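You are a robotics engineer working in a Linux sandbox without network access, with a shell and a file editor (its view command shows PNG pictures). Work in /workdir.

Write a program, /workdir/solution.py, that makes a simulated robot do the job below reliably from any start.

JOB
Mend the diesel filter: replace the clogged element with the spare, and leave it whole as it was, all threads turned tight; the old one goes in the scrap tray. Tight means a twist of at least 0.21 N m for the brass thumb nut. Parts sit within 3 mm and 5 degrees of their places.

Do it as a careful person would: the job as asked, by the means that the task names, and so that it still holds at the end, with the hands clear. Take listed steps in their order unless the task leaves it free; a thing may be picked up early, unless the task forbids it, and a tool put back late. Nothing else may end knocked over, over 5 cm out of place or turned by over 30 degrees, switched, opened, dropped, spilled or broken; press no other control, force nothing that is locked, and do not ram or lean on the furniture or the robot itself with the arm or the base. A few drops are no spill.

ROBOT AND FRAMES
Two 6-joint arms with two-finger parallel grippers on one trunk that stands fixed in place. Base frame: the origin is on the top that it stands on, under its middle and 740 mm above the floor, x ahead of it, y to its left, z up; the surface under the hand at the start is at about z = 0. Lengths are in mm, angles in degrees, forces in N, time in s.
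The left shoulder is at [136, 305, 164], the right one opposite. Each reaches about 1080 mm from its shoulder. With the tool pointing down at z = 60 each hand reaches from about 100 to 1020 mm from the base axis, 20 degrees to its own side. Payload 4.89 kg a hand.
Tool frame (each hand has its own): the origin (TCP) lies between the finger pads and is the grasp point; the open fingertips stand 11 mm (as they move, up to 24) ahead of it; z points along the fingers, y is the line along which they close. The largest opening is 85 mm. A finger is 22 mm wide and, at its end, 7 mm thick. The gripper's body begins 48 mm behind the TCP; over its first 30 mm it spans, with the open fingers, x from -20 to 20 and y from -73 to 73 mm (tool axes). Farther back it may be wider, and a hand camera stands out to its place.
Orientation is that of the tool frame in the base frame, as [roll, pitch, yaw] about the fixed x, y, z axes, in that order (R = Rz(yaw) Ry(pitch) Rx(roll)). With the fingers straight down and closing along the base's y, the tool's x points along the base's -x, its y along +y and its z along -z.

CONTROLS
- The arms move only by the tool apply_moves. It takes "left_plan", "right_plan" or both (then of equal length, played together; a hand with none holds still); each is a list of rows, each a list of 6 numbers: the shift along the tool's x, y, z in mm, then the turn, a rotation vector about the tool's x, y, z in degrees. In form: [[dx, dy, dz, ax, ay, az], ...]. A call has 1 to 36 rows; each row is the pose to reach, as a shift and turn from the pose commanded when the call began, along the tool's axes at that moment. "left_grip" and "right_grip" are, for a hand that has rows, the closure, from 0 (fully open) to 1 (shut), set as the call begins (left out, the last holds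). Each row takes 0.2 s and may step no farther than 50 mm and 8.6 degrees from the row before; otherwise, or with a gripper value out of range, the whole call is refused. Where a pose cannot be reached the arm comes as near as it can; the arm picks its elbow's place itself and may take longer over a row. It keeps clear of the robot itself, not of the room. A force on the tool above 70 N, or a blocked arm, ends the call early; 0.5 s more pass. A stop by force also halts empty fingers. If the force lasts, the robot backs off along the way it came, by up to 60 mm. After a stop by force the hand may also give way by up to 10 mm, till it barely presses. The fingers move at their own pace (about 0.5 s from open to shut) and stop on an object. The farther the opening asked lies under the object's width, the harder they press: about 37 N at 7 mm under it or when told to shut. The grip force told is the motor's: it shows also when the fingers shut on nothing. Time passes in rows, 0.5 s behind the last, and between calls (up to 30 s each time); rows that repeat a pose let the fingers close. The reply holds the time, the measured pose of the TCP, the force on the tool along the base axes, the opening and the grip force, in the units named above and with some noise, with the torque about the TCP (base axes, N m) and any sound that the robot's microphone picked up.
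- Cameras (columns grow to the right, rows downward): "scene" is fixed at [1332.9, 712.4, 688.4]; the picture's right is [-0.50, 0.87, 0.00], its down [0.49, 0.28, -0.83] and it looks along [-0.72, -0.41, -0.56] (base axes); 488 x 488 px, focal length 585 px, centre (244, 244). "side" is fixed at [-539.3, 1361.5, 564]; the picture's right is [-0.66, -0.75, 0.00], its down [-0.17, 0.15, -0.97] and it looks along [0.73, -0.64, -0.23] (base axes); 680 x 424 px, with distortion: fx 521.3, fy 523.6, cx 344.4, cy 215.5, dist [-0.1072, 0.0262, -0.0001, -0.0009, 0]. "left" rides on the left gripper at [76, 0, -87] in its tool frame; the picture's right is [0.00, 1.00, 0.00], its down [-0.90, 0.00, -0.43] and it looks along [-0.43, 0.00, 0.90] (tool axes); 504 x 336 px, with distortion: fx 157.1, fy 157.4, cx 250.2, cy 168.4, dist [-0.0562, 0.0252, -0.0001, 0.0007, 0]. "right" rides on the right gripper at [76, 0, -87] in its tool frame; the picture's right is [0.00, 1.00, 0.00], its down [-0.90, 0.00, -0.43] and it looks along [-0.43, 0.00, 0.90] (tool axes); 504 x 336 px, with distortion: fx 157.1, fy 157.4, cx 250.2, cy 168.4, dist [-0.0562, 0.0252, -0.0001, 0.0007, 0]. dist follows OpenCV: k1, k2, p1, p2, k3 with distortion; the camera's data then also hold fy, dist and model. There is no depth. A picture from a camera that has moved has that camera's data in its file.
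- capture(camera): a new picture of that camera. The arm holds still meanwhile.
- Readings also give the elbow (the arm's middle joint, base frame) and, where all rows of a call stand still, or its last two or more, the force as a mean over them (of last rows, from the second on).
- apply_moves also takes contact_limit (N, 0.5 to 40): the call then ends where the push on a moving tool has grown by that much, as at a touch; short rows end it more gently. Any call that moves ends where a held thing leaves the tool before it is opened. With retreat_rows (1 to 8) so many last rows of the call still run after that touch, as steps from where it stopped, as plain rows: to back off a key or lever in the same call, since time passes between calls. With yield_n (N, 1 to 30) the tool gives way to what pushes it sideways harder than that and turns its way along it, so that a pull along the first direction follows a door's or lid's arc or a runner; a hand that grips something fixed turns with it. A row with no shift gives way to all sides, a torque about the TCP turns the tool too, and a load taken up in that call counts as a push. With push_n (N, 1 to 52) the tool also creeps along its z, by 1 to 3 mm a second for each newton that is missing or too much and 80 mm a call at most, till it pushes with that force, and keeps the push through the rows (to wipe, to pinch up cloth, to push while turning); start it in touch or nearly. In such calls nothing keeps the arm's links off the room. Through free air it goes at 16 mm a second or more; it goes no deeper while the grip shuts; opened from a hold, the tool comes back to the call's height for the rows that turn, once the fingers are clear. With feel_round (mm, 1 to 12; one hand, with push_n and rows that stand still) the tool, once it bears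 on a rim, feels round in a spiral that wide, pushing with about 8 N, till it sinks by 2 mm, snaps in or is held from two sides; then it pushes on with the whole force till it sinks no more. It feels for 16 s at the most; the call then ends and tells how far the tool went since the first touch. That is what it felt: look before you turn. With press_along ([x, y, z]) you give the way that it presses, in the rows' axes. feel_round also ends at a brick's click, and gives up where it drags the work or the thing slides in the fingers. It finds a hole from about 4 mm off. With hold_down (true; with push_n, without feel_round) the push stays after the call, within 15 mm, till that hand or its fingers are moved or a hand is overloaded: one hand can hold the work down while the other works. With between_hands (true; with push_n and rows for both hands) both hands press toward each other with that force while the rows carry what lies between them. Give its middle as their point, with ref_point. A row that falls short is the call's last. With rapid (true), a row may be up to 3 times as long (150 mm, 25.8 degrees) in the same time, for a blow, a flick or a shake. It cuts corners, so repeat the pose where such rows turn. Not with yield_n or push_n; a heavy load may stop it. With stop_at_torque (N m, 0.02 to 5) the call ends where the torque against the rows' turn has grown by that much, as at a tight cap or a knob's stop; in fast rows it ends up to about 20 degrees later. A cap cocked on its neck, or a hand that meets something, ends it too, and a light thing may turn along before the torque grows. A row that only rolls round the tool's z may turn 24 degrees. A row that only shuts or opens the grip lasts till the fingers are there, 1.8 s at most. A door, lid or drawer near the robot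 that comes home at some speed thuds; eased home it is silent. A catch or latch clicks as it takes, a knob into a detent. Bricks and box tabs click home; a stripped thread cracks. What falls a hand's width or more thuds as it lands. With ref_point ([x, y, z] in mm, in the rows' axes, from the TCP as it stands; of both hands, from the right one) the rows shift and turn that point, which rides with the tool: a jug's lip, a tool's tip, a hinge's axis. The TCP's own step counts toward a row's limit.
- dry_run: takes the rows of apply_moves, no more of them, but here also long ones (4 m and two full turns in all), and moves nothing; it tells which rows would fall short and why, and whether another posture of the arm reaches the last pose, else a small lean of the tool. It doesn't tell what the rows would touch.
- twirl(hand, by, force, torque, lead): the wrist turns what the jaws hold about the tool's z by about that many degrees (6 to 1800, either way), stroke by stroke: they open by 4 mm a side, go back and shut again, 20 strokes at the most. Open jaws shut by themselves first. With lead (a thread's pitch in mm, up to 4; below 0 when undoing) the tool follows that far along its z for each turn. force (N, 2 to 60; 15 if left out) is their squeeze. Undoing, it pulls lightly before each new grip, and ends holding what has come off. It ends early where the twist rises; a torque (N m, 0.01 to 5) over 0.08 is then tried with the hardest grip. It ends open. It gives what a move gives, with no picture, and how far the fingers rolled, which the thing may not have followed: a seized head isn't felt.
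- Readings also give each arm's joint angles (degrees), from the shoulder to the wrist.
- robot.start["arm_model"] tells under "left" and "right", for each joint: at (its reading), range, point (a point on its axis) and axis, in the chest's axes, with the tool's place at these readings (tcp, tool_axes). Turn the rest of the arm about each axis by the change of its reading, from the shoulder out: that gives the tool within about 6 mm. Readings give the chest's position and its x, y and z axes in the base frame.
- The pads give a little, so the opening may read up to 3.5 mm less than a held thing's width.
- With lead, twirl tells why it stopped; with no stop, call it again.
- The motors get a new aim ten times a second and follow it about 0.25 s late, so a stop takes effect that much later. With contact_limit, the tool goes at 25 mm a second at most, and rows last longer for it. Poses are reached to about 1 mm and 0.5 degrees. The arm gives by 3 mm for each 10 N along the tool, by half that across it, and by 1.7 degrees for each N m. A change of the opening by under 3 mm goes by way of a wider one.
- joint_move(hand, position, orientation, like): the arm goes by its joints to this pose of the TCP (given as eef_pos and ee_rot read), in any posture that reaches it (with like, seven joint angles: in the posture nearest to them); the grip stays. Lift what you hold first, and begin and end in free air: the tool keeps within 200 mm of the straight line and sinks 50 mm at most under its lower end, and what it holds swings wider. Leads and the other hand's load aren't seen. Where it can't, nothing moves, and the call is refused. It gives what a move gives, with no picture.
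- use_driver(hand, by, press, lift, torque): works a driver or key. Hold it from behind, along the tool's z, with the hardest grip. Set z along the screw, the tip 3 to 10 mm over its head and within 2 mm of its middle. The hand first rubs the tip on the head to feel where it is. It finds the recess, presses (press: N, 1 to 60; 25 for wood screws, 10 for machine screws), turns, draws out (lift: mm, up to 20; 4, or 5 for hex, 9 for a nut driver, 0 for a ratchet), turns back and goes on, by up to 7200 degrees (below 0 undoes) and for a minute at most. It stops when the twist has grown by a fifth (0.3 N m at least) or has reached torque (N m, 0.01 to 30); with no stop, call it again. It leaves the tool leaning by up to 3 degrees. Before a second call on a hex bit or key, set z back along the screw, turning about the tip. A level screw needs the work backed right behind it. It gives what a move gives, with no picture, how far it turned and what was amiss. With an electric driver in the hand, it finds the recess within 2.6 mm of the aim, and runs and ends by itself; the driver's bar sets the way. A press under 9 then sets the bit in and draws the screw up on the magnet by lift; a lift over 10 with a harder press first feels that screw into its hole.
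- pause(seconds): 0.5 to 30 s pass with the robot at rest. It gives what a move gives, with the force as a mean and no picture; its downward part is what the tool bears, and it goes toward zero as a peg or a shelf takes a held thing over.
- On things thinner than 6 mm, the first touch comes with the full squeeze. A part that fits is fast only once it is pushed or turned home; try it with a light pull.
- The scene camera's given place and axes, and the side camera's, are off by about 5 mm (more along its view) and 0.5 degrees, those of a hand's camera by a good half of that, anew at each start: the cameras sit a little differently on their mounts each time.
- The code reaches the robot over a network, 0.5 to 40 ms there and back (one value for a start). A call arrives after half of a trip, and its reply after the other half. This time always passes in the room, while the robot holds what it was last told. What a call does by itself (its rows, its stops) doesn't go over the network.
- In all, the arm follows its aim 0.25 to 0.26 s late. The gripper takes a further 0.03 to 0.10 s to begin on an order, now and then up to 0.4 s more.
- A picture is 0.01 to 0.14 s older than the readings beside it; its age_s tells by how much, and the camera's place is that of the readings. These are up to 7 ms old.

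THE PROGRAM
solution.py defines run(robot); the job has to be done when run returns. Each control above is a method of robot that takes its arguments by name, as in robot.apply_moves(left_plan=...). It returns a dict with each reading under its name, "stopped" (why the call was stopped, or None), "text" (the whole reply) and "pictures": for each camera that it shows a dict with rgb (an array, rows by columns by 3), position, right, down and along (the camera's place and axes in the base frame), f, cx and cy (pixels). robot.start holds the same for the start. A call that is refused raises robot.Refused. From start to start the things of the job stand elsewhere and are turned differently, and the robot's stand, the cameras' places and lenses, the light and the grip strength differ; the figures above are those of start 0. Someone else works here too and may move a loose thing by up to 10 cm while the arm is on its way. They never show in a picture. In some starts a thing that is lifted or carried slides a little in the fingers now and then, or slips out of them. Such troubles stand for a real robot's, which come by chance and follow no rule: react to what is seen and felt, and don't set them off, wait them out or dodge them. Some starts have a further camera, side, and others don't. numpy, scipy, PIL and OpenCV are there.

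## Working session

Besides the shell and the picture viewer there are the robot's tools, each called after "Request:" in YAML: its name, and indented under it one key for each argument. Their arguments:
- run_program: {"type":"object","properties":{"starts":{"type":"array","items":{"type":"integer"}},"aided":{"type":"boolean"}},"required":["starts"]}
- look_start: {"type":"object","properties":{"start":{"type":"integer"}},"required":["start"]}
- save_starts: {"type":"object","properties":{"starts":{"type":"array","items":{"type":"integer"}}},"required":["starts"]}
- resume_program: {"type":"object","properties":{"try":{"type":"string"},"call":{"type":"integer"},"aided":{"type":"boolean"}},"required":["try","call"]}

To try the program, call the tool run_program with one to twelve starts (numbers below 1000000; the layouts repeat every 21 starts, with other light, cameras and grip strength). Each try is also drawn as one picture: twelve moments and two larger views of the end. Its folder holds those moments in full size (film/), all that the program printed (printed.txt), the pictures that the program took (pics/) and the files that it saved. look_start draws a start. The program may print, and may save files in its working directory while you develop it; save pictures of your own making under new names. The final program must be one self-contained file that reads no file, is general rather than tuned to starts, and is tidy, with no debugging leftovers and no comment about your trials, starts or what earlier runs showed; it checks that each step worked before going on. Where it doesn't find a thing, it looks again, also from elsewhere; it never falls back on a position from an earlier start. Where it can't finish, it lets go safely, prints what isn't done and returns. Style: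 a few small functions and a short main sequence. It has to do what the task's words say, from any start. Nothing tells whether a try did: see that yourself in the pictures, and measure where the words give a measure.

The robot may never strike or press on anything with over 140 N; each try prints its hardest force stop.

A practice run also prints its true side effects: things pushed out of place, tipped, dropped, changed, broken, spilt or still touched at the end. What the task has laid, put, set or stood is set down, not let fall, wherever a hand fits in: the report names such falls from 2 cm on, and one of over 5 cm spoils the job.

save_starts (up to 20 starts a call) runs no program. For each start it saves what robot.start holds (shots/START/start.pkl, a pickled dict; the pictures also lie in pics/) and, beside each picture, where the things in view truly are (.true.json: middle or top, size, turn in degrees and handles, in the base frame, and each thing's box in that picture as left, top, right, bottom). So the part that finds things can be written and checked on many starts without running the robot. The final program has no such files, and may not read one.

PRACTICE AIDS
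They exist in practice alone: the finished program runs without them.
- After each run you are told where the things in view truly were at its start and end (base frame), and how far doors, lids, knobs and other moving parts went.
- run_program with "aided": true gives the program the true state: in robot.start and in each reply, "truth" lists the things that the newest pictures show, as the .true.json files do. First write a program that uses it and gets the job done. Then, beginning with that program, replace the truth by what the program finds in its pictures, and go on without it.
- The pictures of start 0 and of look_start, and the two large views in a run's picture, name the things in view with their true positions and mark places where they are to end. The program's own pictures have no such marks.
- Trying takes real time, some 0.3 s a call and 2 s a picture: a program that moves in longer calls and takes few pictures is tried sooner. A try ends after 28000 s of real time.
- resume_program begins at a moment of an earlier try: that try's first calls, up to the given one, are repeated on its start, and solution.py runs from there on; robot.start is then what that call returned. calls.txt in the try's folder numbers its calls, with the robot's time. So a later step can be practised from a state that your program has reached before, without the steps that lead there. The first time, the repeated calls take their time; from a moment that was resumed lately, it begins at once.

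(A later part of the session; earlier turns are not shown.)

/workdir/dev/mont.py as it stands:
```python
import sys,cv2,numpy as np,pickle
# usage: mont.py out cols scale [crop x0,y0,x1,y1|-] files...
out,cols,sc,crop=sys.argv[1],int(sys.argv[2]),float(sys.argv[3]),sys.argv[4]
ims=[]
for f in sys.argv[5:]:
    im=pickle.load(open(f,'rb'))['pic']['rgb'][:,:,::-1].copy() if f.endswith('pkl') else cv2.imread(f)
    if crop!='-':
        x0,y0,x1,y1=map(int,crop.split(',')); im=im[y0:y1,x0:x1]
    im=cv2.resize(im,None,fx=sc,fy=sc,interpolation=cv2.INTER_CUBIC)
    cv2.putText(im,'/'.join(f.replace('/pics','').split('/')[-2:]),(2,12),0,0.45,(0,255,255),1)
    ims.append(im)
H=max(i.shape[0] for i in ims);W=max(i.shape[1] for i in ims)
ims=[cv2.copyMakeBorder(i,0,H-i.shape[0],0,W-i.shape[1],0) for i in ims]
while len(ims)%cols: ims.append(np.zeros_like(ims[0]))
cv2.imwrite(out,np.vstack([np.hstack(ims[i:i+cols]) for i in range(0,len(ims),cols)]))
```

Request:
run_program:
  starts: [1,2,4,7,8,10,13,14,15,17,19,20]
  aided: true

```text
start 1: the program ran to its end; ended at 18 s after 21 calls; force stops 0; side effects: none; picture: runs/011_start1/film.png
truly, at the start (base frame, mm): spare middle [769.0, 415.0, 32.0], turned -41.0 degrees; filter cover middle [830.0, 320.0, 76.0], turned -180.0 degrees; brass thumb nut middle [830.0, 320.0, 124.0], turned -180.0 degrees; scrap tray top [639.0, 328.0, 4.0], turned -16.0 degrees; model boat leaflet middle [469.0, -20.0, 133.0], turned -90.0 degrees; cabin roof middle [322.0, -20.0, 21.0], turned -90.0 degrees; blue cabin middle [290.0, 390.0, 17.0], turned -90.0 degrees
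truly, at the end (base frame, mm): spare middle [769.0, 415.0, 32.0], turned -41.0 degrees; filter cover middle [830.0, 320.0, 76.0], turned -180.0 degrees; brass thumb nut middle [830.0, 320.0, 124.0], turned -180.0 degrees; scrap tray top [639.0, 328.0, 4.0], turned -16.0 degrees; model boat leaflet middle [469.0, -20.0, 133.0], turned -90.0 degrees; scrap tray middle [639.0, 328.0, 15.0], turned 164.0 degrees; blue cabin middle [290.0, 390.0, 17.0], turned -90.0 degrees; red cabin middle [290.0, 280.0, 21.0], turned -90.0 degrees; cabin roof middle [322.0, -20.0, 21.0], turned -90.0 degrees; roof rest middle [322.0, -20.0, 6.0], turned -90.0 degrees
spare t 11.8 [767.6, 413.3, 175.6] [180.0, 0.2, 179.8] F [-1.1, -0.4, -0.4] T [-0.03, 0.0, -0.01] gap 85.1 0.1  
spare t 12.8 [767.7, 413.5, 109.0] [179.9, 0.0, 179.8] F [-0.1, -0.3, 0.2] T [0.0, 0.05, 0.03] gap 85.1 0.1

start 2: the program ran to its end; ended at 19 s after 21 calls; force stops 0; side effects: none; picture: runs/011_start2/film.png
truly, at the start (base frame, mm): spare middle [827.0, 450.0, 32.0], turned -113.0 degrees; filter cover middle [830.0, 320.0, 76.0], turned -180.0 degrees; brass thumb nut middle [830.0, 320.0, 124.0], turned -180.0 degrees; scrap tray top [619.0, 379.0, 4.0], turned -28.0 degrees; model boat leaflet middle [469.0, -20.0, 133.0], turned -90.0 degrees; cabin roof middle [322.0, -20.0, 21.0], turned -90.0 degrees; roof rest middle [322.0, -20.0, 6.0], turned -90.0 degrees; model hull middle [205.0, -20.0, 26.0], turned -90.0 degrees; scrap tray middle [619.0, 379.0, 15.0], turned 152.0 degrees; red cabin middle [290.0, 280.0, 21.0], turned -90.0 degrees; blue cabin middle [290.0, 390.0, 17.0], turned -90.0 degrees
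truly, at the end (base frame, mm): spare middle [827.0, 450.0, 32.0], turned -113.0 degrees; filter cover middle [830.0, 320.0, 76.0], turned -180.0 degrees; brass thumb nut middle [830.0, 320.0, 124.0], turned -180.0 degrees; scrap tray top [619.0, 379.0, 4.0], turned -28.0 degrees; model boat leaflet middle [469.0, -20.0, 133.0], turned -90.0 degrees; scrap tray middle [619.0, 379.0, 15.0], turned 152.0 degrees; blue cabin middle [290.0, 390.0, 17.0], turned -90.0 degrees; red cabin middle [290.0, 280.0, 21.0], turned -90.0 degrees; cabin roof middle [322.0, -20.0, 21.0], turned -90.0 degrees; roof rest middle [322.0, -20.0, 6.0], turned -90.0 degrees; model hull middle [205.0, -20.0, 26.0], turned -90.0 degrees
spare t 13.2 [827.3, 447.9, 172.1] [-179.9, 0.2, 179.9] F [0.5, 0.0, 0.2] T [-0.06, -0.03, 0.04] gap 85.3 0.1  
spare t 14.1 [829.5, 448.9, 108.2] [180.0, 0.1, 179.9] F [1.0, -0.7, -0.4] T [0.03, 0.01, 0.01] gap 85.3 0.1

start 4: the program ran to its end; ended at 19 s after 21 calls; force stops 0; side effects: none; picture: runs/011_start4/film.png
truly, at the start (base frame, mm): spare middle [947.0, 404.0, 32.0], turned 32.0 degrees; filter cover middle [830.0, 320.0, 76.0], turned -180.0 degrees; brass thumb nut middle [830.0, 320.0, 124.0], turned -180.0 degrees; scrap tray top [661.0, 384.0, 4.0], turned -34.0 degrees; model boat leaflet middle [469.0, -20.0, 133.0], turned -90.0 degrees; scrap tray middle [661.0, 384.0, 15.0], turned 146.0 degrees; blue cabin middle [290.0, 390.0, 17.0], turned -90.0 degrees; cabin roof middle [322.0, -20.0, 21.0], turned -90.0 degrees; roof rest middle [322.0, -20.0, 6.0], turned -90.0 degrees
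truly, at the end (base frame, mm): spare middle [947.0, 404.0, 32.0], turned 32.0 degrees; filter cover middle [830.0, 320.0, 76.0], turned -180.0 degrees; brass thumb nut middle [830.0, 320.0, 124.0], turned -180.0 degrees; scrap tray top [661.0, 384.0, 4.0], turned -34.0 degrees; model boat leaflet middle [469.0, -20.0, 133.0], turned -90.0 degrees; blue cabin middle [290.0, 390.0, 17.0], turned -90.0 degrees; scrap tray middle [661.0, 384.0, 15.0], turned 146.0 degrees; red cabin middle [290.0, 280.0, 21.0], turned -90.0 degrees; cabin roof middle [322.0, -20.0, 21.0], turned -90.0 degrees; roof rest middle [322.0, -20.0, 6.0], turned -90.0 degrees
spare t 11.8 [932.0, 403.7, 171.8] [-179.9, 8.1, 179.9] F [-0.2, -0.2, 0.5] T [0.01, -0.03, 0.01] gap 85.4 0.1  
spare t 12.8 [940.9, 403.7, 107.2] [180.0, 8.2, 179.9] F [0.8, -1.3, 0.3] T [0.02, -0.03, -0.01] gap 85.4 0.0

start 7: the program ran to its end; ended at 19 s after 21 calls; force stops 0; side effects: none; picture: runs/011_start7/film.png
truly, at the start (base frame, mm): spare middle [951.0, 391.0, 32.0], turned -131.0 degrees; filter cover middle [830.0, 320.0, 76.0], turned -180.0 degrees; brass thumb nut middle [830.0, 320.0, 124.0], turned -180.0 degrees; scrap tray top [634.0, 333.0, 4.0], turned 2.0 degrees; model boat leaflet middle [469.0, -20.0, 133.0], turned -90.0 degrees; cabin roof middle [322.0, -20.0, 21.0], turned -90.0 degrees; blue cabin middle [290.0, 390.0, 17.0], turned -90.0 degrees; red cabin middle [290.0, 280.0, 21.0], turned -90.0 degrees
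truly, at the end (base frame, mm): spare middle [951.0, 391.0, 32.0], turned -131.0 degrees; filter cover middle [830.0, 320.0, 76.0], turned -180.0 degrees; brass thumb nut middle [830.0, 320.0, 124.0], turned -180.0 degrees; scrap tray top [634.0, 333.0, 4.0], turned 2.0 degrees; model boat leaflet middle [469.0, -20.0, 133.0], turned -90.0 degrees; scrap tray middle [634.0, 333.0, 15.0], turned -178.0 degrees; blue cabin middle [290.0, 390.0, 17.0], turned -90.0 degrees; red cabin middle [290.0, 280.0, 21.0], turned -90.0 degrees; cabin roof middle [322.0, -20.0, 21.0], turned -90.0 degrees
truly, parts that move: nutcracker lever turns from 0 (shut) to 76 (open) degrees: -0 at the start, -0 to -0 on the way, -0 at the end
spare t 13.4 [935.5, 393.1, 173.9] [-180.0, 8.9, 179.9] F [1.0, 0.6, 0.6] T [0.0, 0.01, -0.02] gap 85.1 0.1  
spare t 14.3 [944.4, 392.0, 107.9] [-180.0, 9.0, 179.9] F [0.2, 0.6, -0.3] T [-0.01, 0.01, -0.02] gap 85.1 0.1

start 8: the program ran to its end; ended at 18 s after 21 calls; force stops 0; side effects: none; picture: runs/011_start8/film.png
truly, at the start (base frame, mm): spare middle [1022.0, 339.0, 32.0], turned -104.0 degrees; filter cover middle [830.0, 320.0, 76.0], turned -180.0 degrees; brass thumb nut middle [830.0, 320.0, 124.0], turned -180.0 degrees; scrap tray top [624.0, 331.0, 4.0], turned -8.0 degrees; model boat leaflet middle [469.0, -20.0, 133.0], turned -90.0 degrees; blue cabin middle [290.0, 390.0, 17.0], turned -90.0 degrees; scrap tray middle [624.0, 331.0, 15.0], turned 172.0 degrees; cabin roof middle [322.0, -20.0, 21.0], turned -90.0 degrees; red cabin middle [290.0, 280.0, 21.0], turned -90.0 degrees; roof rest middle [322.0, -20.0, 6.0], turned -90.0 degrees; model hull middle [205.0, -20.0, 26.0],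 turned -90.0 degrees
truly, at the end (base frame, mm): spare middle [1022.0, 339.0, 32.0], turned -104.0 degrees; filter cover middle [830.0, 320.0, 76.0], turned -180.0 degrees; brass thumb nut middle [830.0, 320.0, 124.0], turned -180.0 degrees; scrap tray top [624.0, 331.0, 4.0], turned -8.0 degrees; model boat leaflet middle [469.0, -20.0, 133.0], turned -90.0 degrees; scrap tray middle [624.0, 331.0, 15.0], turned 172.0 degrees; blue cabin middle [290.0, 390.0, 17.0], turned -90.0 degrees; red cabin middle [290.0, 280.0, 21.0], turned -90.0 degrees; cabin roof middle [322.0, -20.0, 21.0], turned -90.0 degrees; roof rest middle [322.0, -20.0, 6.0], turned -90.0 degrees; model hull middle [205.0, -20.0, 26.0], turned -90.0 degrees
truly, parts that move: nutcracker lever turns from 0 (shut) to 76 (open) degrees: -0 at the start, -0 to -0 on the way, -0 at the end
spare t 11.7 [972.3, 338.5, 163.1] [179.9, 25.4, 180.0] F [0.0, -0.7, 0.0] T [-0.01, 0.01, 0.03] gap 85.3 0.0  
spare t 12.7 [1002.0, 338.0, 105.7] [179.9, 25.5, -180.0] F [-1.0, -0.2, 1.0] T [0.0, 0.01, 0.02] gap 85.3 0.0

start 10: the program ran to its end; ended at 19 s after 21 calls; force stops 0; side effects: none; picture: runs/011_start10/film.png
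truly, at the start (base frame, mm): spare middle [1024.0, 336.0, 32.0], turned -31.0 degrees; filter cover middle [830.0, 320.0, 76.0], turned -180.0 degrees; brass thumb nut middle [830.0, 320.0, 124.0], turned -180.0 degrees; scrap tray top [615.0, 350.0, 4.0], turned 17.0 degrees; model boat leaflet middle [469.0, -20.0, 133.0], turned -90.0 degrees; cabin roof middle [322.0, -20.0, 21.0], turned -90.0 degrees; roof rest middle [322.0, -20.0, 6.0], turned -90.0 degrees; scrap tray middle [615.0, 350.0, 15.0], turned -163.0 degrees; blue cabin middle [290.0, 390.0, 17.0], turned -90.0 degrees
truly, at the end (base frame, mm): spare middle [1024.0, 336.0, 32.0], turned -31.0 degrees; filter cover middle [830.0, 320.0, 76.0], turned -180.0 degrees; brass thumb nut middle [830.0, 320.0, 124.0], turned -180.0 degrees; scrap tray top [615.0, 350.0, 4.0], turned 17.0 degrees; model boat leaflet middle [469.0, -20.0, 133.0], turned -90.0 degrees; scrap tray middle [615.0, 350.0, 15.0], turned -163.0 degrees; blue cabin middle [290.0, 390.0, 17.0], turned -90.0 degrees; red cabin middle [290.0, 280.0, 21.0], turned -90.0 degrees; cabin roof middle [322.0, -20.0, 21.0], turned -90.0 degrees; roof rest middle [322.0, -20.0, 6.0], turned -90.0 degrees; diesel filter leaflet middle [814.0, 139.0, 133.0], turned 178.0 degrees
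truly, parts that move: nutcracker lever turns from 0 (shut) to 76 (open) degrees: -0 at the start, -0 to -0 on the way, -0 at the end
spare t 11.9 [975.8, 335.1, 162.3] [-179.9, 25.9, -179.9] F [0.6, 1.0, -0.8] T [0.01, 0.02, 0.02] gap 85.4 0.1  
spare t 12.8 [1006.0, 334.6, 103.7] [-179.9, 25.9, -179.9] F [0.6, 0.4, 0.7] T [0.0, 0.06, 0.01] gap 85.4 0.0

start 13: the program ran to its end; ended at 20 s after 21 calls; force stops 0; side effects: none; picture: runs/011_start13/film.png
truly, at the start (base frame, mm): spare middle [1025.0, 357.0, 32.0], turned -125.0 degrees; filter cover middle [830.0, 320.0, 76.0], turned -180.0 degrees; brass thumb nut middle [830.0, 320.0, 124.0], turned -180.0 degrees; scrap tray top [623.0, 355.0, 4.0], turned -1.0 degrees; model boat leaflet middle [469.0, -20.0, 133.0], turned -90.0 degrees; fuse box leaflet middle [820.0, -81.0, 133.0], turned 0.0 degrees; large orange fuse middle [624.0, -265.0, 23.0], turned -90.0 degrees; cabin roof middle [322.0, -20.0, 21.0], turned -90.0 degrees; scrap tray middle [623.0, 355.0, 15.0], turned 179.0 degrees; roof rest middle [322.0, -20.0, 6.0], turned -90.0 degrees; large blue fuse middle [624.0, -305.0, 23.0], turned -90.0 degrees; diesel filter leaflet middle [865.0, 134.0, 133.0], turned 179.0 degrees
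truly, at the end (base frame, mm): spare middle [1025.0, 357.0, 32.0], turned -125.0 degrees; filter cover middle [830.0, 320.0, 76.0], turned -180.0 degrees; brass thumb nut middle [830.0, 320.0, 124.0], turned -180.0 degrees; scrap tray top [623.0, 355.0, 4.0], turned -1.0 degrees; model boat leaflet middle [469.0, -20.0, 133.0], turned -90.0 degrees; scrap tray middle [623.0, 355.0, 15.0], turned 179.0 degrees; blue cabin middle [290.0, 390.0, 17.0], turned -90.0 degrees; red cabin middle [290.0, 280.0, 21.0], turned -90.0 degrees; fuse box leaflet middle [820.0, -81.0, 133.0], turned 0.0 degrees; large orange fuse middle [624.0, -265.0, 23.0], turned -90.0 degrees; cabin roof middle [322.0, -20.0, 21.0], turned -90.0 degrees; roof rest middle [322.0, -20.0, 6.0], turned -90.0 degrees; large blue fuse middle [624.0, -305.0, 23.0], turned -90.0 degrees; diesel filter leaflet middle [865.0, 134.0, 133.0], turned 179.0 degrees
truly, parts that move: candle drawer slides from 0 (shut) to 335 (open) mm: 0 at the start, 0 to 0 on the way, 0 at the end
spare t 13.3 [976.6, 357.4, 162.1] [-179.9, 25.8, 179.8] F [-0.2, -0.2, -0.5] T [0.01, 0.0, -0.03] gap 85.3 0.0  
spare t 14.3 [1006.9, 357.2, 103.4] [-179.9, 26.0, 179.8] F [0.0, -1.3, -0.1] T [0.04, 0.05, 0.02] gap 85.3 0.1

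start 14: the program ran to its end; ended at 18 s after 21 calls; force stops 0; side effects: none; picture: runs/011_start14/film.png
truly, at the start (base frame, mm): spare middle [894.0, 406.0, 32.0], turned 158.0 degrees; filter cover middle [830.0, 320.0, 76.0], turned -180.0 degrees; brass thumb nut middle [830.0, 320.0, 124.0], turned -180.0 degrees; scrap tray top [671.0, 380.0, 4.0], turned -7.0 degrees; model boat leaflet middle [469.0, -20.0, 133.0], turned -90.0 degrees; scrap tray middle [671.0, 380.0, 15.0], turned 173.0 degrees; cabin roof middle [322.0, -20.0, 21.0], turned -90.0 degrees; roof rest middle [322.0, -20.0, 6.0], turned -90.0 degrees; blue cabin middle [290.0, 390.0, 17.0], turned -90.0 degrees; model hull middle [205.0, -20.0, 26.0], turned -90.0 degrees; red cabin middle [290.0, 280.0, 21.0], turned -90.0 degrees
truly, at the end (base frame, mm): spare middle [894.0, 406.0, 32.0], turned 158.0 degrees; filter cover middle [830.0, 320.0, 76.0], turned -180.0 degrees; brass thumb nut middle [830.0, 320.0, 124.0], turned -180.0 degrees; scrap tray top [671.0, 380.0, 4.0], turned -7.0 degrees; model boat leaflet middle [469.0, -20.0, 133.0], turned -90.0 degrees; blue cabin middle [290.0, 390.0, 17.0], turned -90.0 degrees; red cabin middle [290.0, 280.0, 21.0], turned -90.0 degrees; scrap tray middle [671.0, 380.0, 15.0], turned 173.0 degrees; cabin roof middle [322.0, -20.0, 21.0], turned -90.0 degrees; roof rest middle [322.0, -20.0, 6.0], turned -90.0 degrees; model hull middle [205.0, -20.0, 26.0], turned -90.0 degrees
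truly, parts that move: nutcracker lever turns from 0 (shut) to 76 (open) degrees: -0 at the start, -0 to -0 on the way, -0 at the end
spare t 11.5 [893.0, 405.4, 173.9] [-179.8, 0.0, -179.9] F [0.4, 0.2, 0.8] T [-0.03, 0.0, 0.0] gap 85.2 0.6  
spare t 12.5 [893.6, 406.8, 109.1] [-179.9, 0.1, -179.8] F [0.0, -0.2, 0.2] T [0.01, -0.02, 0.03] gap 85.2 0.1

start 15: the program ran to its end; ended at 18 s after 21 calls; force stops 0; side effects: none; picture: runs/011_start15/film.png
truly, at the start (base frame, mm): spare middle [859.0, 431.0, 32.0], turned -94.0 degrees; filter cover middle [830.0, 320.0, 76.0], turned -180.0 degrees; brass thumb nut middle [830.0, 320.0, 124.0], turned -180.0 degrees; scrap tray top [686.0, 367.0, 4.0], turned 8.0 degrees; model boat leaflet middle [469.0, -20.0, 133.0], turned -90.0 degrees; cabin roof middle [322.0, -20.0, 21.0], turned -90.0 degrees; model hull middle [205.0, -20.0, 26.0], turned -90.0 degrees
truly, at the end (base frame, mm): spare middle [859.0, 431.0, 32.0], turned -94.0 degrees; filter cover middle [830.0, 320.0, 76.0], turned -180.0 degrees; brass thumb nut middle [830.0, 320.0, 124.0], turned -180.0 degrees; scrap tray top [686.0, 367.0, 4.0], turned 8.0 degrees; blue cabin middle [290.0, 390.0, 17.0], turned -90.0 degrees; red cabin middle [290.0, 280.0, 21.0], turned -90.0 degrees; model boat leaflet middle [469.0, -20.0, 133.0], turned -90.0 degrees; scrap tray middle [686.0, 367.0, 15.0], turned -172.0 degrees; cabin roof middle [322.0, -20.0, 21.0], turned -90.0 degrees; roof rest middle [322.0, -20.0, 6.0], turned -90.0 degrees; model hull middle [205.0, -20.0, 26.0], turned -90.0 degrees; diesel filter leaflet middle [810.0, 134.0, 133.0], turned -178.0 degrees
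spare t 12.4 [859.2, 431.7, 173.3] [-179.8, 0.2, 179.9] F [-0.5, -0.3, 0.2] T [-0.03, 0.03, 0.01] gap 85.1 0.0  
spare t 13.4 [858.7, 430.9, 108.6] [180.0, 0.2, 179.9] F [-0.1, -0.4, 0.4] T [-0.01, -0.01, 0.06] gap 85.1 0.4

start 17: the program ran to its end; ended at 18 s after 21 calls; force stops 0; side effects: none; picture: runs/011_start17/film.png
truly, at the start (base frame, mm): spare middle [953.0, 277.0, 32.0], turned 83.0 degrees; filter cover middle [830.0, 320.0, 76.0], turned -180.0 degrees; brass thumb nut middle [830.0, 320.0, 124.0], turned -180.0 degrees; scrap tray top [680.0, 366.0, 4.0], turned -29.0 degrees; model boat leaflet middle [469.0, -20.0, 133.0], turned -90.0 degrees; fuse box leaflet middle [820.0, -81.0, 133.0], turned 0.0 degrees; large orange fuse middle [624.0, -265.0, 23.0], turned -90.0 degrees; large blue fuse middle [624.0, -305.0, 23.0], turned -90.0 degrees; scrap tray middle [680.0, 366.0, 15.0], turned 151.0 degrees; black relay middle [570.0, -320.0, 26.0], turned 0.0 degrees; cabin roof middle [322.0, -20.0, 21.0], turned -90.0 degrees; roof rest middle [322.0, -20.0, 6.0], turned -90.0 degrees
truly, at the end (base frame, mm): spare middle [953.0, 277.0, 32.0], turned 83.0 degrees; filter cover middle [830.0, 320.0, 76.0], turned -180.0 degrees; brass thumb nut middle [830.0, 320.0, 124.0], turned -180.0 degrees; scrap tray top [680.0, 366.0, 4.0], turned -29.0 degrees; model boat leaflet middle [469.0, -20.0, 133.0], turned -90.0 degrees; blue cabin middle [290.0, 390.0, 17.0], turned -90.0 degrees; red cabin middle [290.0, 280.0, 21.0], turned -90.0 degrees; scrap tray middle [680.0, 366.0, 15.0], turned 151.0 degrees; fuse box leaflet middle [820.0, -81.0, 133.0], turned 0.0 degrees; large orange fuse middle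 [624.0, -265.0, 23.0], turned -90.0 degrees; large blue fuse middle [624.0, -305.0, 23.0], turned -90.0 degrees; black relay middle [570.0, -320.0, 26.0], turned 0.0 degrees; cabin roof middle [322.0, -20.0, 21.0], turned -90.0 degrees; roof rest middle [322.0, -20.0, 6.0], turned -90.0 degrees
spare t 11.8 [930.9, 276.7, 170.2] [180.0, 11.7, -179.9] F [0.9, 0.2, 0.0] T [0.01, 0.03, 0.0] gap 85.2 0.1  
spare t 12.7 [943.3, 276.7, 107.9] [-180.0, 12.0, -179.9] F [-0.5, 0.2, 1.3] T [0.0, 0.01, -0.01] gap 85.2 0.0

start 19: the program ran to its end; ended at 21 s after 21 calls; force stops 0; side effects: none; picture: runs/011_start19/film.png
truly, at the start (base frame, mm): spare middle [908.0, 428.0, 32.0], turned -100.0 degrees; filter cover middle [830.0, 320.0, 76.0], turned -180.0 degrees; brass thumb nut middle [830.0, 320.0, 124.0], turned -180.0 degrees; scrap tray top [676.0, 387.0, 4.0], turned -24.0 degrees; model boat leaflet middle [469.0, -20.0, 133.0], turned -90.0 degrees; cabin roof middle [322.0, -20.0, 21.0], turned -90.0 degrees; model hull middle [205.0, -20.0, 26.0], turned -90.0 degrees; blue cabin middle [290.0, 390.0, 17.0], turned -90.0 degrees; red cabin middle [290.0, 280.0, 21.0], turned -90.0 degrees
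truly, at the end (base frame, mm): spare middle [908.0, 428.0, 32.0], turned -100.0 degrees; filter cover middle [830.0, 320.0, 76.0], turned -180.0 degrees; brass thumb nut middle [830.0, 320.0, 124.0], turned -180.0 degrees; scrap tray top [676.0, 387.0, 4.0], turned -24.0 degrees; model boat leaflet middle [469.0, -20.0, 133.0], turned -90.0 degrees; blue cabin middle [290.0, 390.0, 17.0], turned -90.0 degrees; red cabin middle [290.0, 280.0, 21.0], turned -90.0 degrees; scrap tray middle [676.0, 387.0, 15.0], turned 156.0 degrees; cabin roof middle [322.0, -20.0, 21.0], turned -90.0 degrees; model hull middle [205.0, -20.0, 26.0], turned -90.0 degrees
truly, parts that move: nutcracker lever turns from 0 (shut) to 76 (open) degrees: -0 at the start, -0 to -0 on the way, -0 at the end
spare t 14.5 [909.5, 427.6, 173.9] [-180.0, 0.2, 179.9] F [0.5, -0.1, 0.6] T [0.01, -0.01, -0.02] gap 85.1 0.1  
spare t 16.2 [908.8, 429.3, 107.1] [-180.0, 0.0, 179.9] F [0.1, 0.1, 0.5] T [0.02, 0.01, 0.03] gap 85.1 0.1

start 20: the program ran to its end; ended at 19 s after 21 calls; force stops 0; side effects: none; picture: runs/011_start20/film.png
truly, at the start (base frame, mm): spare middle [996.0, 389.0, 32.0], turned 56.0 degrees; filter cover middle [830.0, 320.0, 76.0], turned -180.0 degrees; brass thumb nut middle [830.0, 320.0, 124.0], turned -180.0 degrees; scrap tray top [613.0, 348.0, 4.0], turned 5.0 degrees; model boat leaflet middle [469.0, -20.0, 133.0], turned -90.0 degrees; cabin roof middle [322.0, -20.0, 21.0], turned -90.0 degrees; roof rest middle [322.0, -20.0, 6.0], turned -90.0 degrees; scrap tray middle [613.0, 348.0, 15.0], turned -175.0 degrees; large orange fuse middle [624.0, -265.0, 23.0], turned -90.0 degrees; blue cabin middle [290.0, 390.0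, 17.0], turned -90.0 degrees
truly, at the end (base frame, mm): spare middle [996.0, 389.0, 32.0], turned 56.0 degrees; filter cover middle [830.0, 320.0, 76.0], turned -180.0 degrees; brass thumb nut middle [830.0, 320.0, 124.0], turned -180.0 degrees; scrap tray top [613.0, 348.0, 4.0], turned 5.0 degrees; model boat leaflet middle [469.0, -20.0, 133.0], turned -90.0 degrees; scrap tray middle [613.0, 348.0, 15.0], turned -175.0 degrees; blue cabin middle [290.0, 390.0, 17.0], turned -90.0 degrees; red cabin middle [290.0, 280.0, 21.0], turned -90.0 degrees; cabin roof middle [322.0, -20.0, 21.0], turned -90.0 degrees; roof rest middle [322.0, -20.0, 6.0], turned -90.0 degrees
truly, parts that move: nutcracker lever turns from 0 (shut) to 76 (open) degrees: -0 at the start, -0 to -0 on the way, -0 at the end
spare t 12.1 [958.7, 391.1, 168.6] [-180.0, 19.2, -180.0] F [0.1, -0.2, 0.4] T [0.01, -0.01, 0.04] gap 85.3 0.0  
spare t 13.2 [981.7, 390.6, 107.6] [180.0, 19.3, 179.9] F [-0.2, 0.6, -0.3] T [-0.02, -0.04, 0.01] gap 85.3 0.0
```

```bash
cd /workdir; ls -ld --time-style=full-iso runs/*; cat runs/01[1-9]*/printed.txt runs/02*/printed.txt | cut -c1-200
```

```text
drwxr-xr-x 4 agent agent 4096 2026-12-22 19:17:28.558521241 +0000 runs/003_start0
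drwxr-xr-x 4 agent agent 4096 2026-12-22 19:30:40.822550197 +0000 runs/004_start0
drwxr-xr-x 4 agent agent 4096 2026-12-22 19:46:01.862583861 +0000 runs/005_start0
drwxr-xr-x 4 agent agent 4096 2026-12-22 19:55:32.878604731 +0000 runs/006_start0
drwxr-xr-x 4 agent agent 4096 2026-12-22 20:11:52.694640542 +0000 runs/007_start0
drwxr-xr-x 4 agent agent 4096 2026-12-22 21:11:42.862771760 +0000 runs/008_start0
drwxr-xr-x 4 agent agent 4096 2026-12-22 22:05:01.586817478 +0000 runs/009_start0
drwxr-xr-x 4 agent agent 4096 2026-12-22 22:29:57.302872145 +0000 runs/010_start0
drwxr-xr-x 4 agent agent 4096 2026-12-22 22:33:32.346880005 +0000 runs/011_start1
drwxr-xr-x 4 agent agent 4096 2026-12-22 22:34:04.046881164 +0000 runs/011_start10
drwxr-xr-x 4 agent agent 4096 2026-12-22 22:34:42.194882558 +0000 runs/011_start13
drwxr-xr-x 4 agent agent 4096 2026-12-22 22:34:05.786881227 +0000 runs/011_start14
drwxr-xr-x 4 agent agent 4096 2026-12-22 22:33:30.418879935 +0000 runs/011_start15
drwxr-xr-x 4 agent agent 4096 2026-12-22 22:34:39.342882454 +0000 runs/011_start17
drwxr-xr-x 4 agent agent 4096 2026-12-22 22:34:05.862881230 +0000 runs/011_start19
drwxr-xr-x 4 agent agent 4096 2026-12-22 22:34:05.662881223 +0000 runs/011_start2
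drwxr-xr-x 4 agent agent 4096 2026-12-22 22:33:34.438880081 +0000 runs/011_start20
drwxr-xr-x 4 agent agent 4096 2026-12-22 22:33:30.170879925 +0000 runs/011_start4
drwxr-xr-x 4 agent agent 4096 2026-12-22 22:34:41.538882534 +0000 runs/011_start7
drwxr-xr-x 4 agent agent 4096 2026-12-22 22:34:36.114882336 +0000 runs/011_start8
spare t 11.8 [767.6, 413.3, 175.6] [180.0, 0.2, 179.8] F [-1.1, -0.4, -0.4] T [-0.03, 0.0, -0.01] gap 85.1 0.1  
spare t 12.8 [767.7, 413.5, 109.0] [179.9, 0.0, 179.8] F [-0.1, -0.3, 0.2] T [0.0, 0.05, 0.03] gap 85.1 0.1  
spare t 11.9 [975.8, 335.1, 162.3] [-179.9, 25.9, -179.9] F [0.6, 1.0, -0.8] T [0.01, 0.02, 0.02] gap 85.4 0.1  
spare t 12.8 [1006.0, 334.6, 103.7] [-179.9, 25.9, -179.9] F [0.6, 0.4, 0.7] T [0.0, 0.06, 0.01] gap 85.4 0.0  
spare t 13.3 [976.6, 357.4, 162.1] [-179.9, 25.8, 179.8] F [-0.2, -0.2, -0.5] T [0.01, 0.0, -0.03] gap 85.3 0.0  
spare t 14.3 [1006.9, 357.2, 103.4] [-179.9, 26.0, 179.8] F [0.0, -1.3, -0.1] T [0.04, 0.05, 0.02] gap 85.3 0.1  
spare t 11.5 [893.0, 405.4, 173.9] [-179.8, 0.0, -179.9] F [0.4, 0.2, 0.8] T [-0.03, 0.0, 0.0] gap 85.2 0.6  
spare t 12.5 [893.6, 406.8, 109.1] [-179.9, 0.1, -179.8] F [0.0, -0.2, 0.2] T [0.01, -0.02, 0.03] gap 85.2 0.1  
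spare t 12.4 [859.2, 431.7, 173.3] [-179.8, 0.2, 179.9] F [-0.5, -0.3, 0.2] T [-0.03, 0.03, 0.01] gap 85.1 0.0  
spare t 13.4 [858.7, 430.9, 108.6] [180.0, 0.2, 179.9] F [-0.1, -0.4, 0.4] T [-0.01, -0.01, 0.06] gap 85.1 0.4  
spare t 11.8 [930.9, 276.7, 170.2] [180.0, 11.7, -179.9] F [0.9, 0.2, 0.0] T [0.01, 0.03, 0.0] gap 85.2 0.1  
spare t 12.7 [943.3, 276.7, 107.9] [-180.0, 12.0, -179.9] F [-0.5, 0.2, 1.3] T [0.0, 0.01, -0.01] gap 85.2 0.0  
spare t 14.5 [909.5, 427.6, 173.9] [-180.0, 0.2, 179.9] F [0.5, -0.1, 0.6] T [0.01, -0.01, -0.02] gap 85.1 0.1  
spare t 16.2 [908.8, 429.3, 107.1] [-180.0, 0.0, 179.9] F [0.1, 0.1, 0.5] T [0.02, 0.01, 0.03] gap 85.1 0.1  
spare t 13.2 [827.3, 447.9, 172.1] [-179.9, 0.2, 179.9] F [0.5, 0.0, 0.2] T [-0.06, -0.03, 0.04] gap 85.3 0.1  
spare t 14.1 [829.5, 448.9, 108.2] [180.0, 0.1, 179.9] F [1.0, -0.7, -0.4] T [0.03, 0.01, 0.01] gap 85.3 0.1  
spare t 12.1 [958.7, 391.1, 168.6] [-180.0, 19.2, -180.0] F [0.1, -0.2, 0.4] T [0.01, -0.01, 0.04] gap 85.3 0.0  
spare t 13.2 [981.7, 390.6, 107.6] [180.0, 19.3, 179.9] F [-0.2, 0.6, -0.3] T [-0.02, -0.04, 0.01] gap 85.3 0.0  
spare t 11.8 [932.0, 403.7, 171.8] [-179.9, 8.1, 179.9] F [-0.2, -0.2, 0.5] T [0.01, -0.03, 0.01] gap 85.4 0.1  
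spare t 12.8 [940.9, 403.7, 107.2] [180.0, 8.2, 179.9] F [0.8, -1.3, 0.3] T [0.02, -0.03, -0.01] gap 85.4 0.0  
spare t 13.4 [935.5, 393.1, 173.9] [-180.0, 8.9, 179.9] F [1.0, 0.6, 0.6] T [0.0, 0.01, -0.02] gap 85.1 0.1  
spare t 14.3 [944.4, 392.0, 107.9] [-180.0, 9.0, 179.9] F [0.2, 0.6, -0.3] T [-0.01, 0.01, -0.02] gap 85.1 0.1  
spare t 11.7 [972.3, 338.5, 163.1] [179.9, 25.4, 180.0] F [0.0, -0.7, 0.0] T [-0.01, 0.01, 0.03] gap 85.3 0.0  
spare t 12.7 [1002.0, 338.0, 105.7] [179.9, 25.5, -180.0] F [-1.0, -0.2, 1.0] T [0.0, 0.01, 0.02] gap 85.3 0.0  cat: 'runs/02*/printed.txt': No such file or directory
```

```bash
cd /workdir; python3 dev/mont.py pics/z.png 4 0.95 - runs/011_*/A_left.pkl runs/011_start{1,7,10,17}/E_left.pkl runs/011_start{2,8,13,20}/F_left.pkl;  python3 dev/mont.py pics/z2.png 6 1.6 150,70,350,280 runs/011_*/B_left.pkl runs/011_*/H_left.pkl
```

```text
(no output)
```

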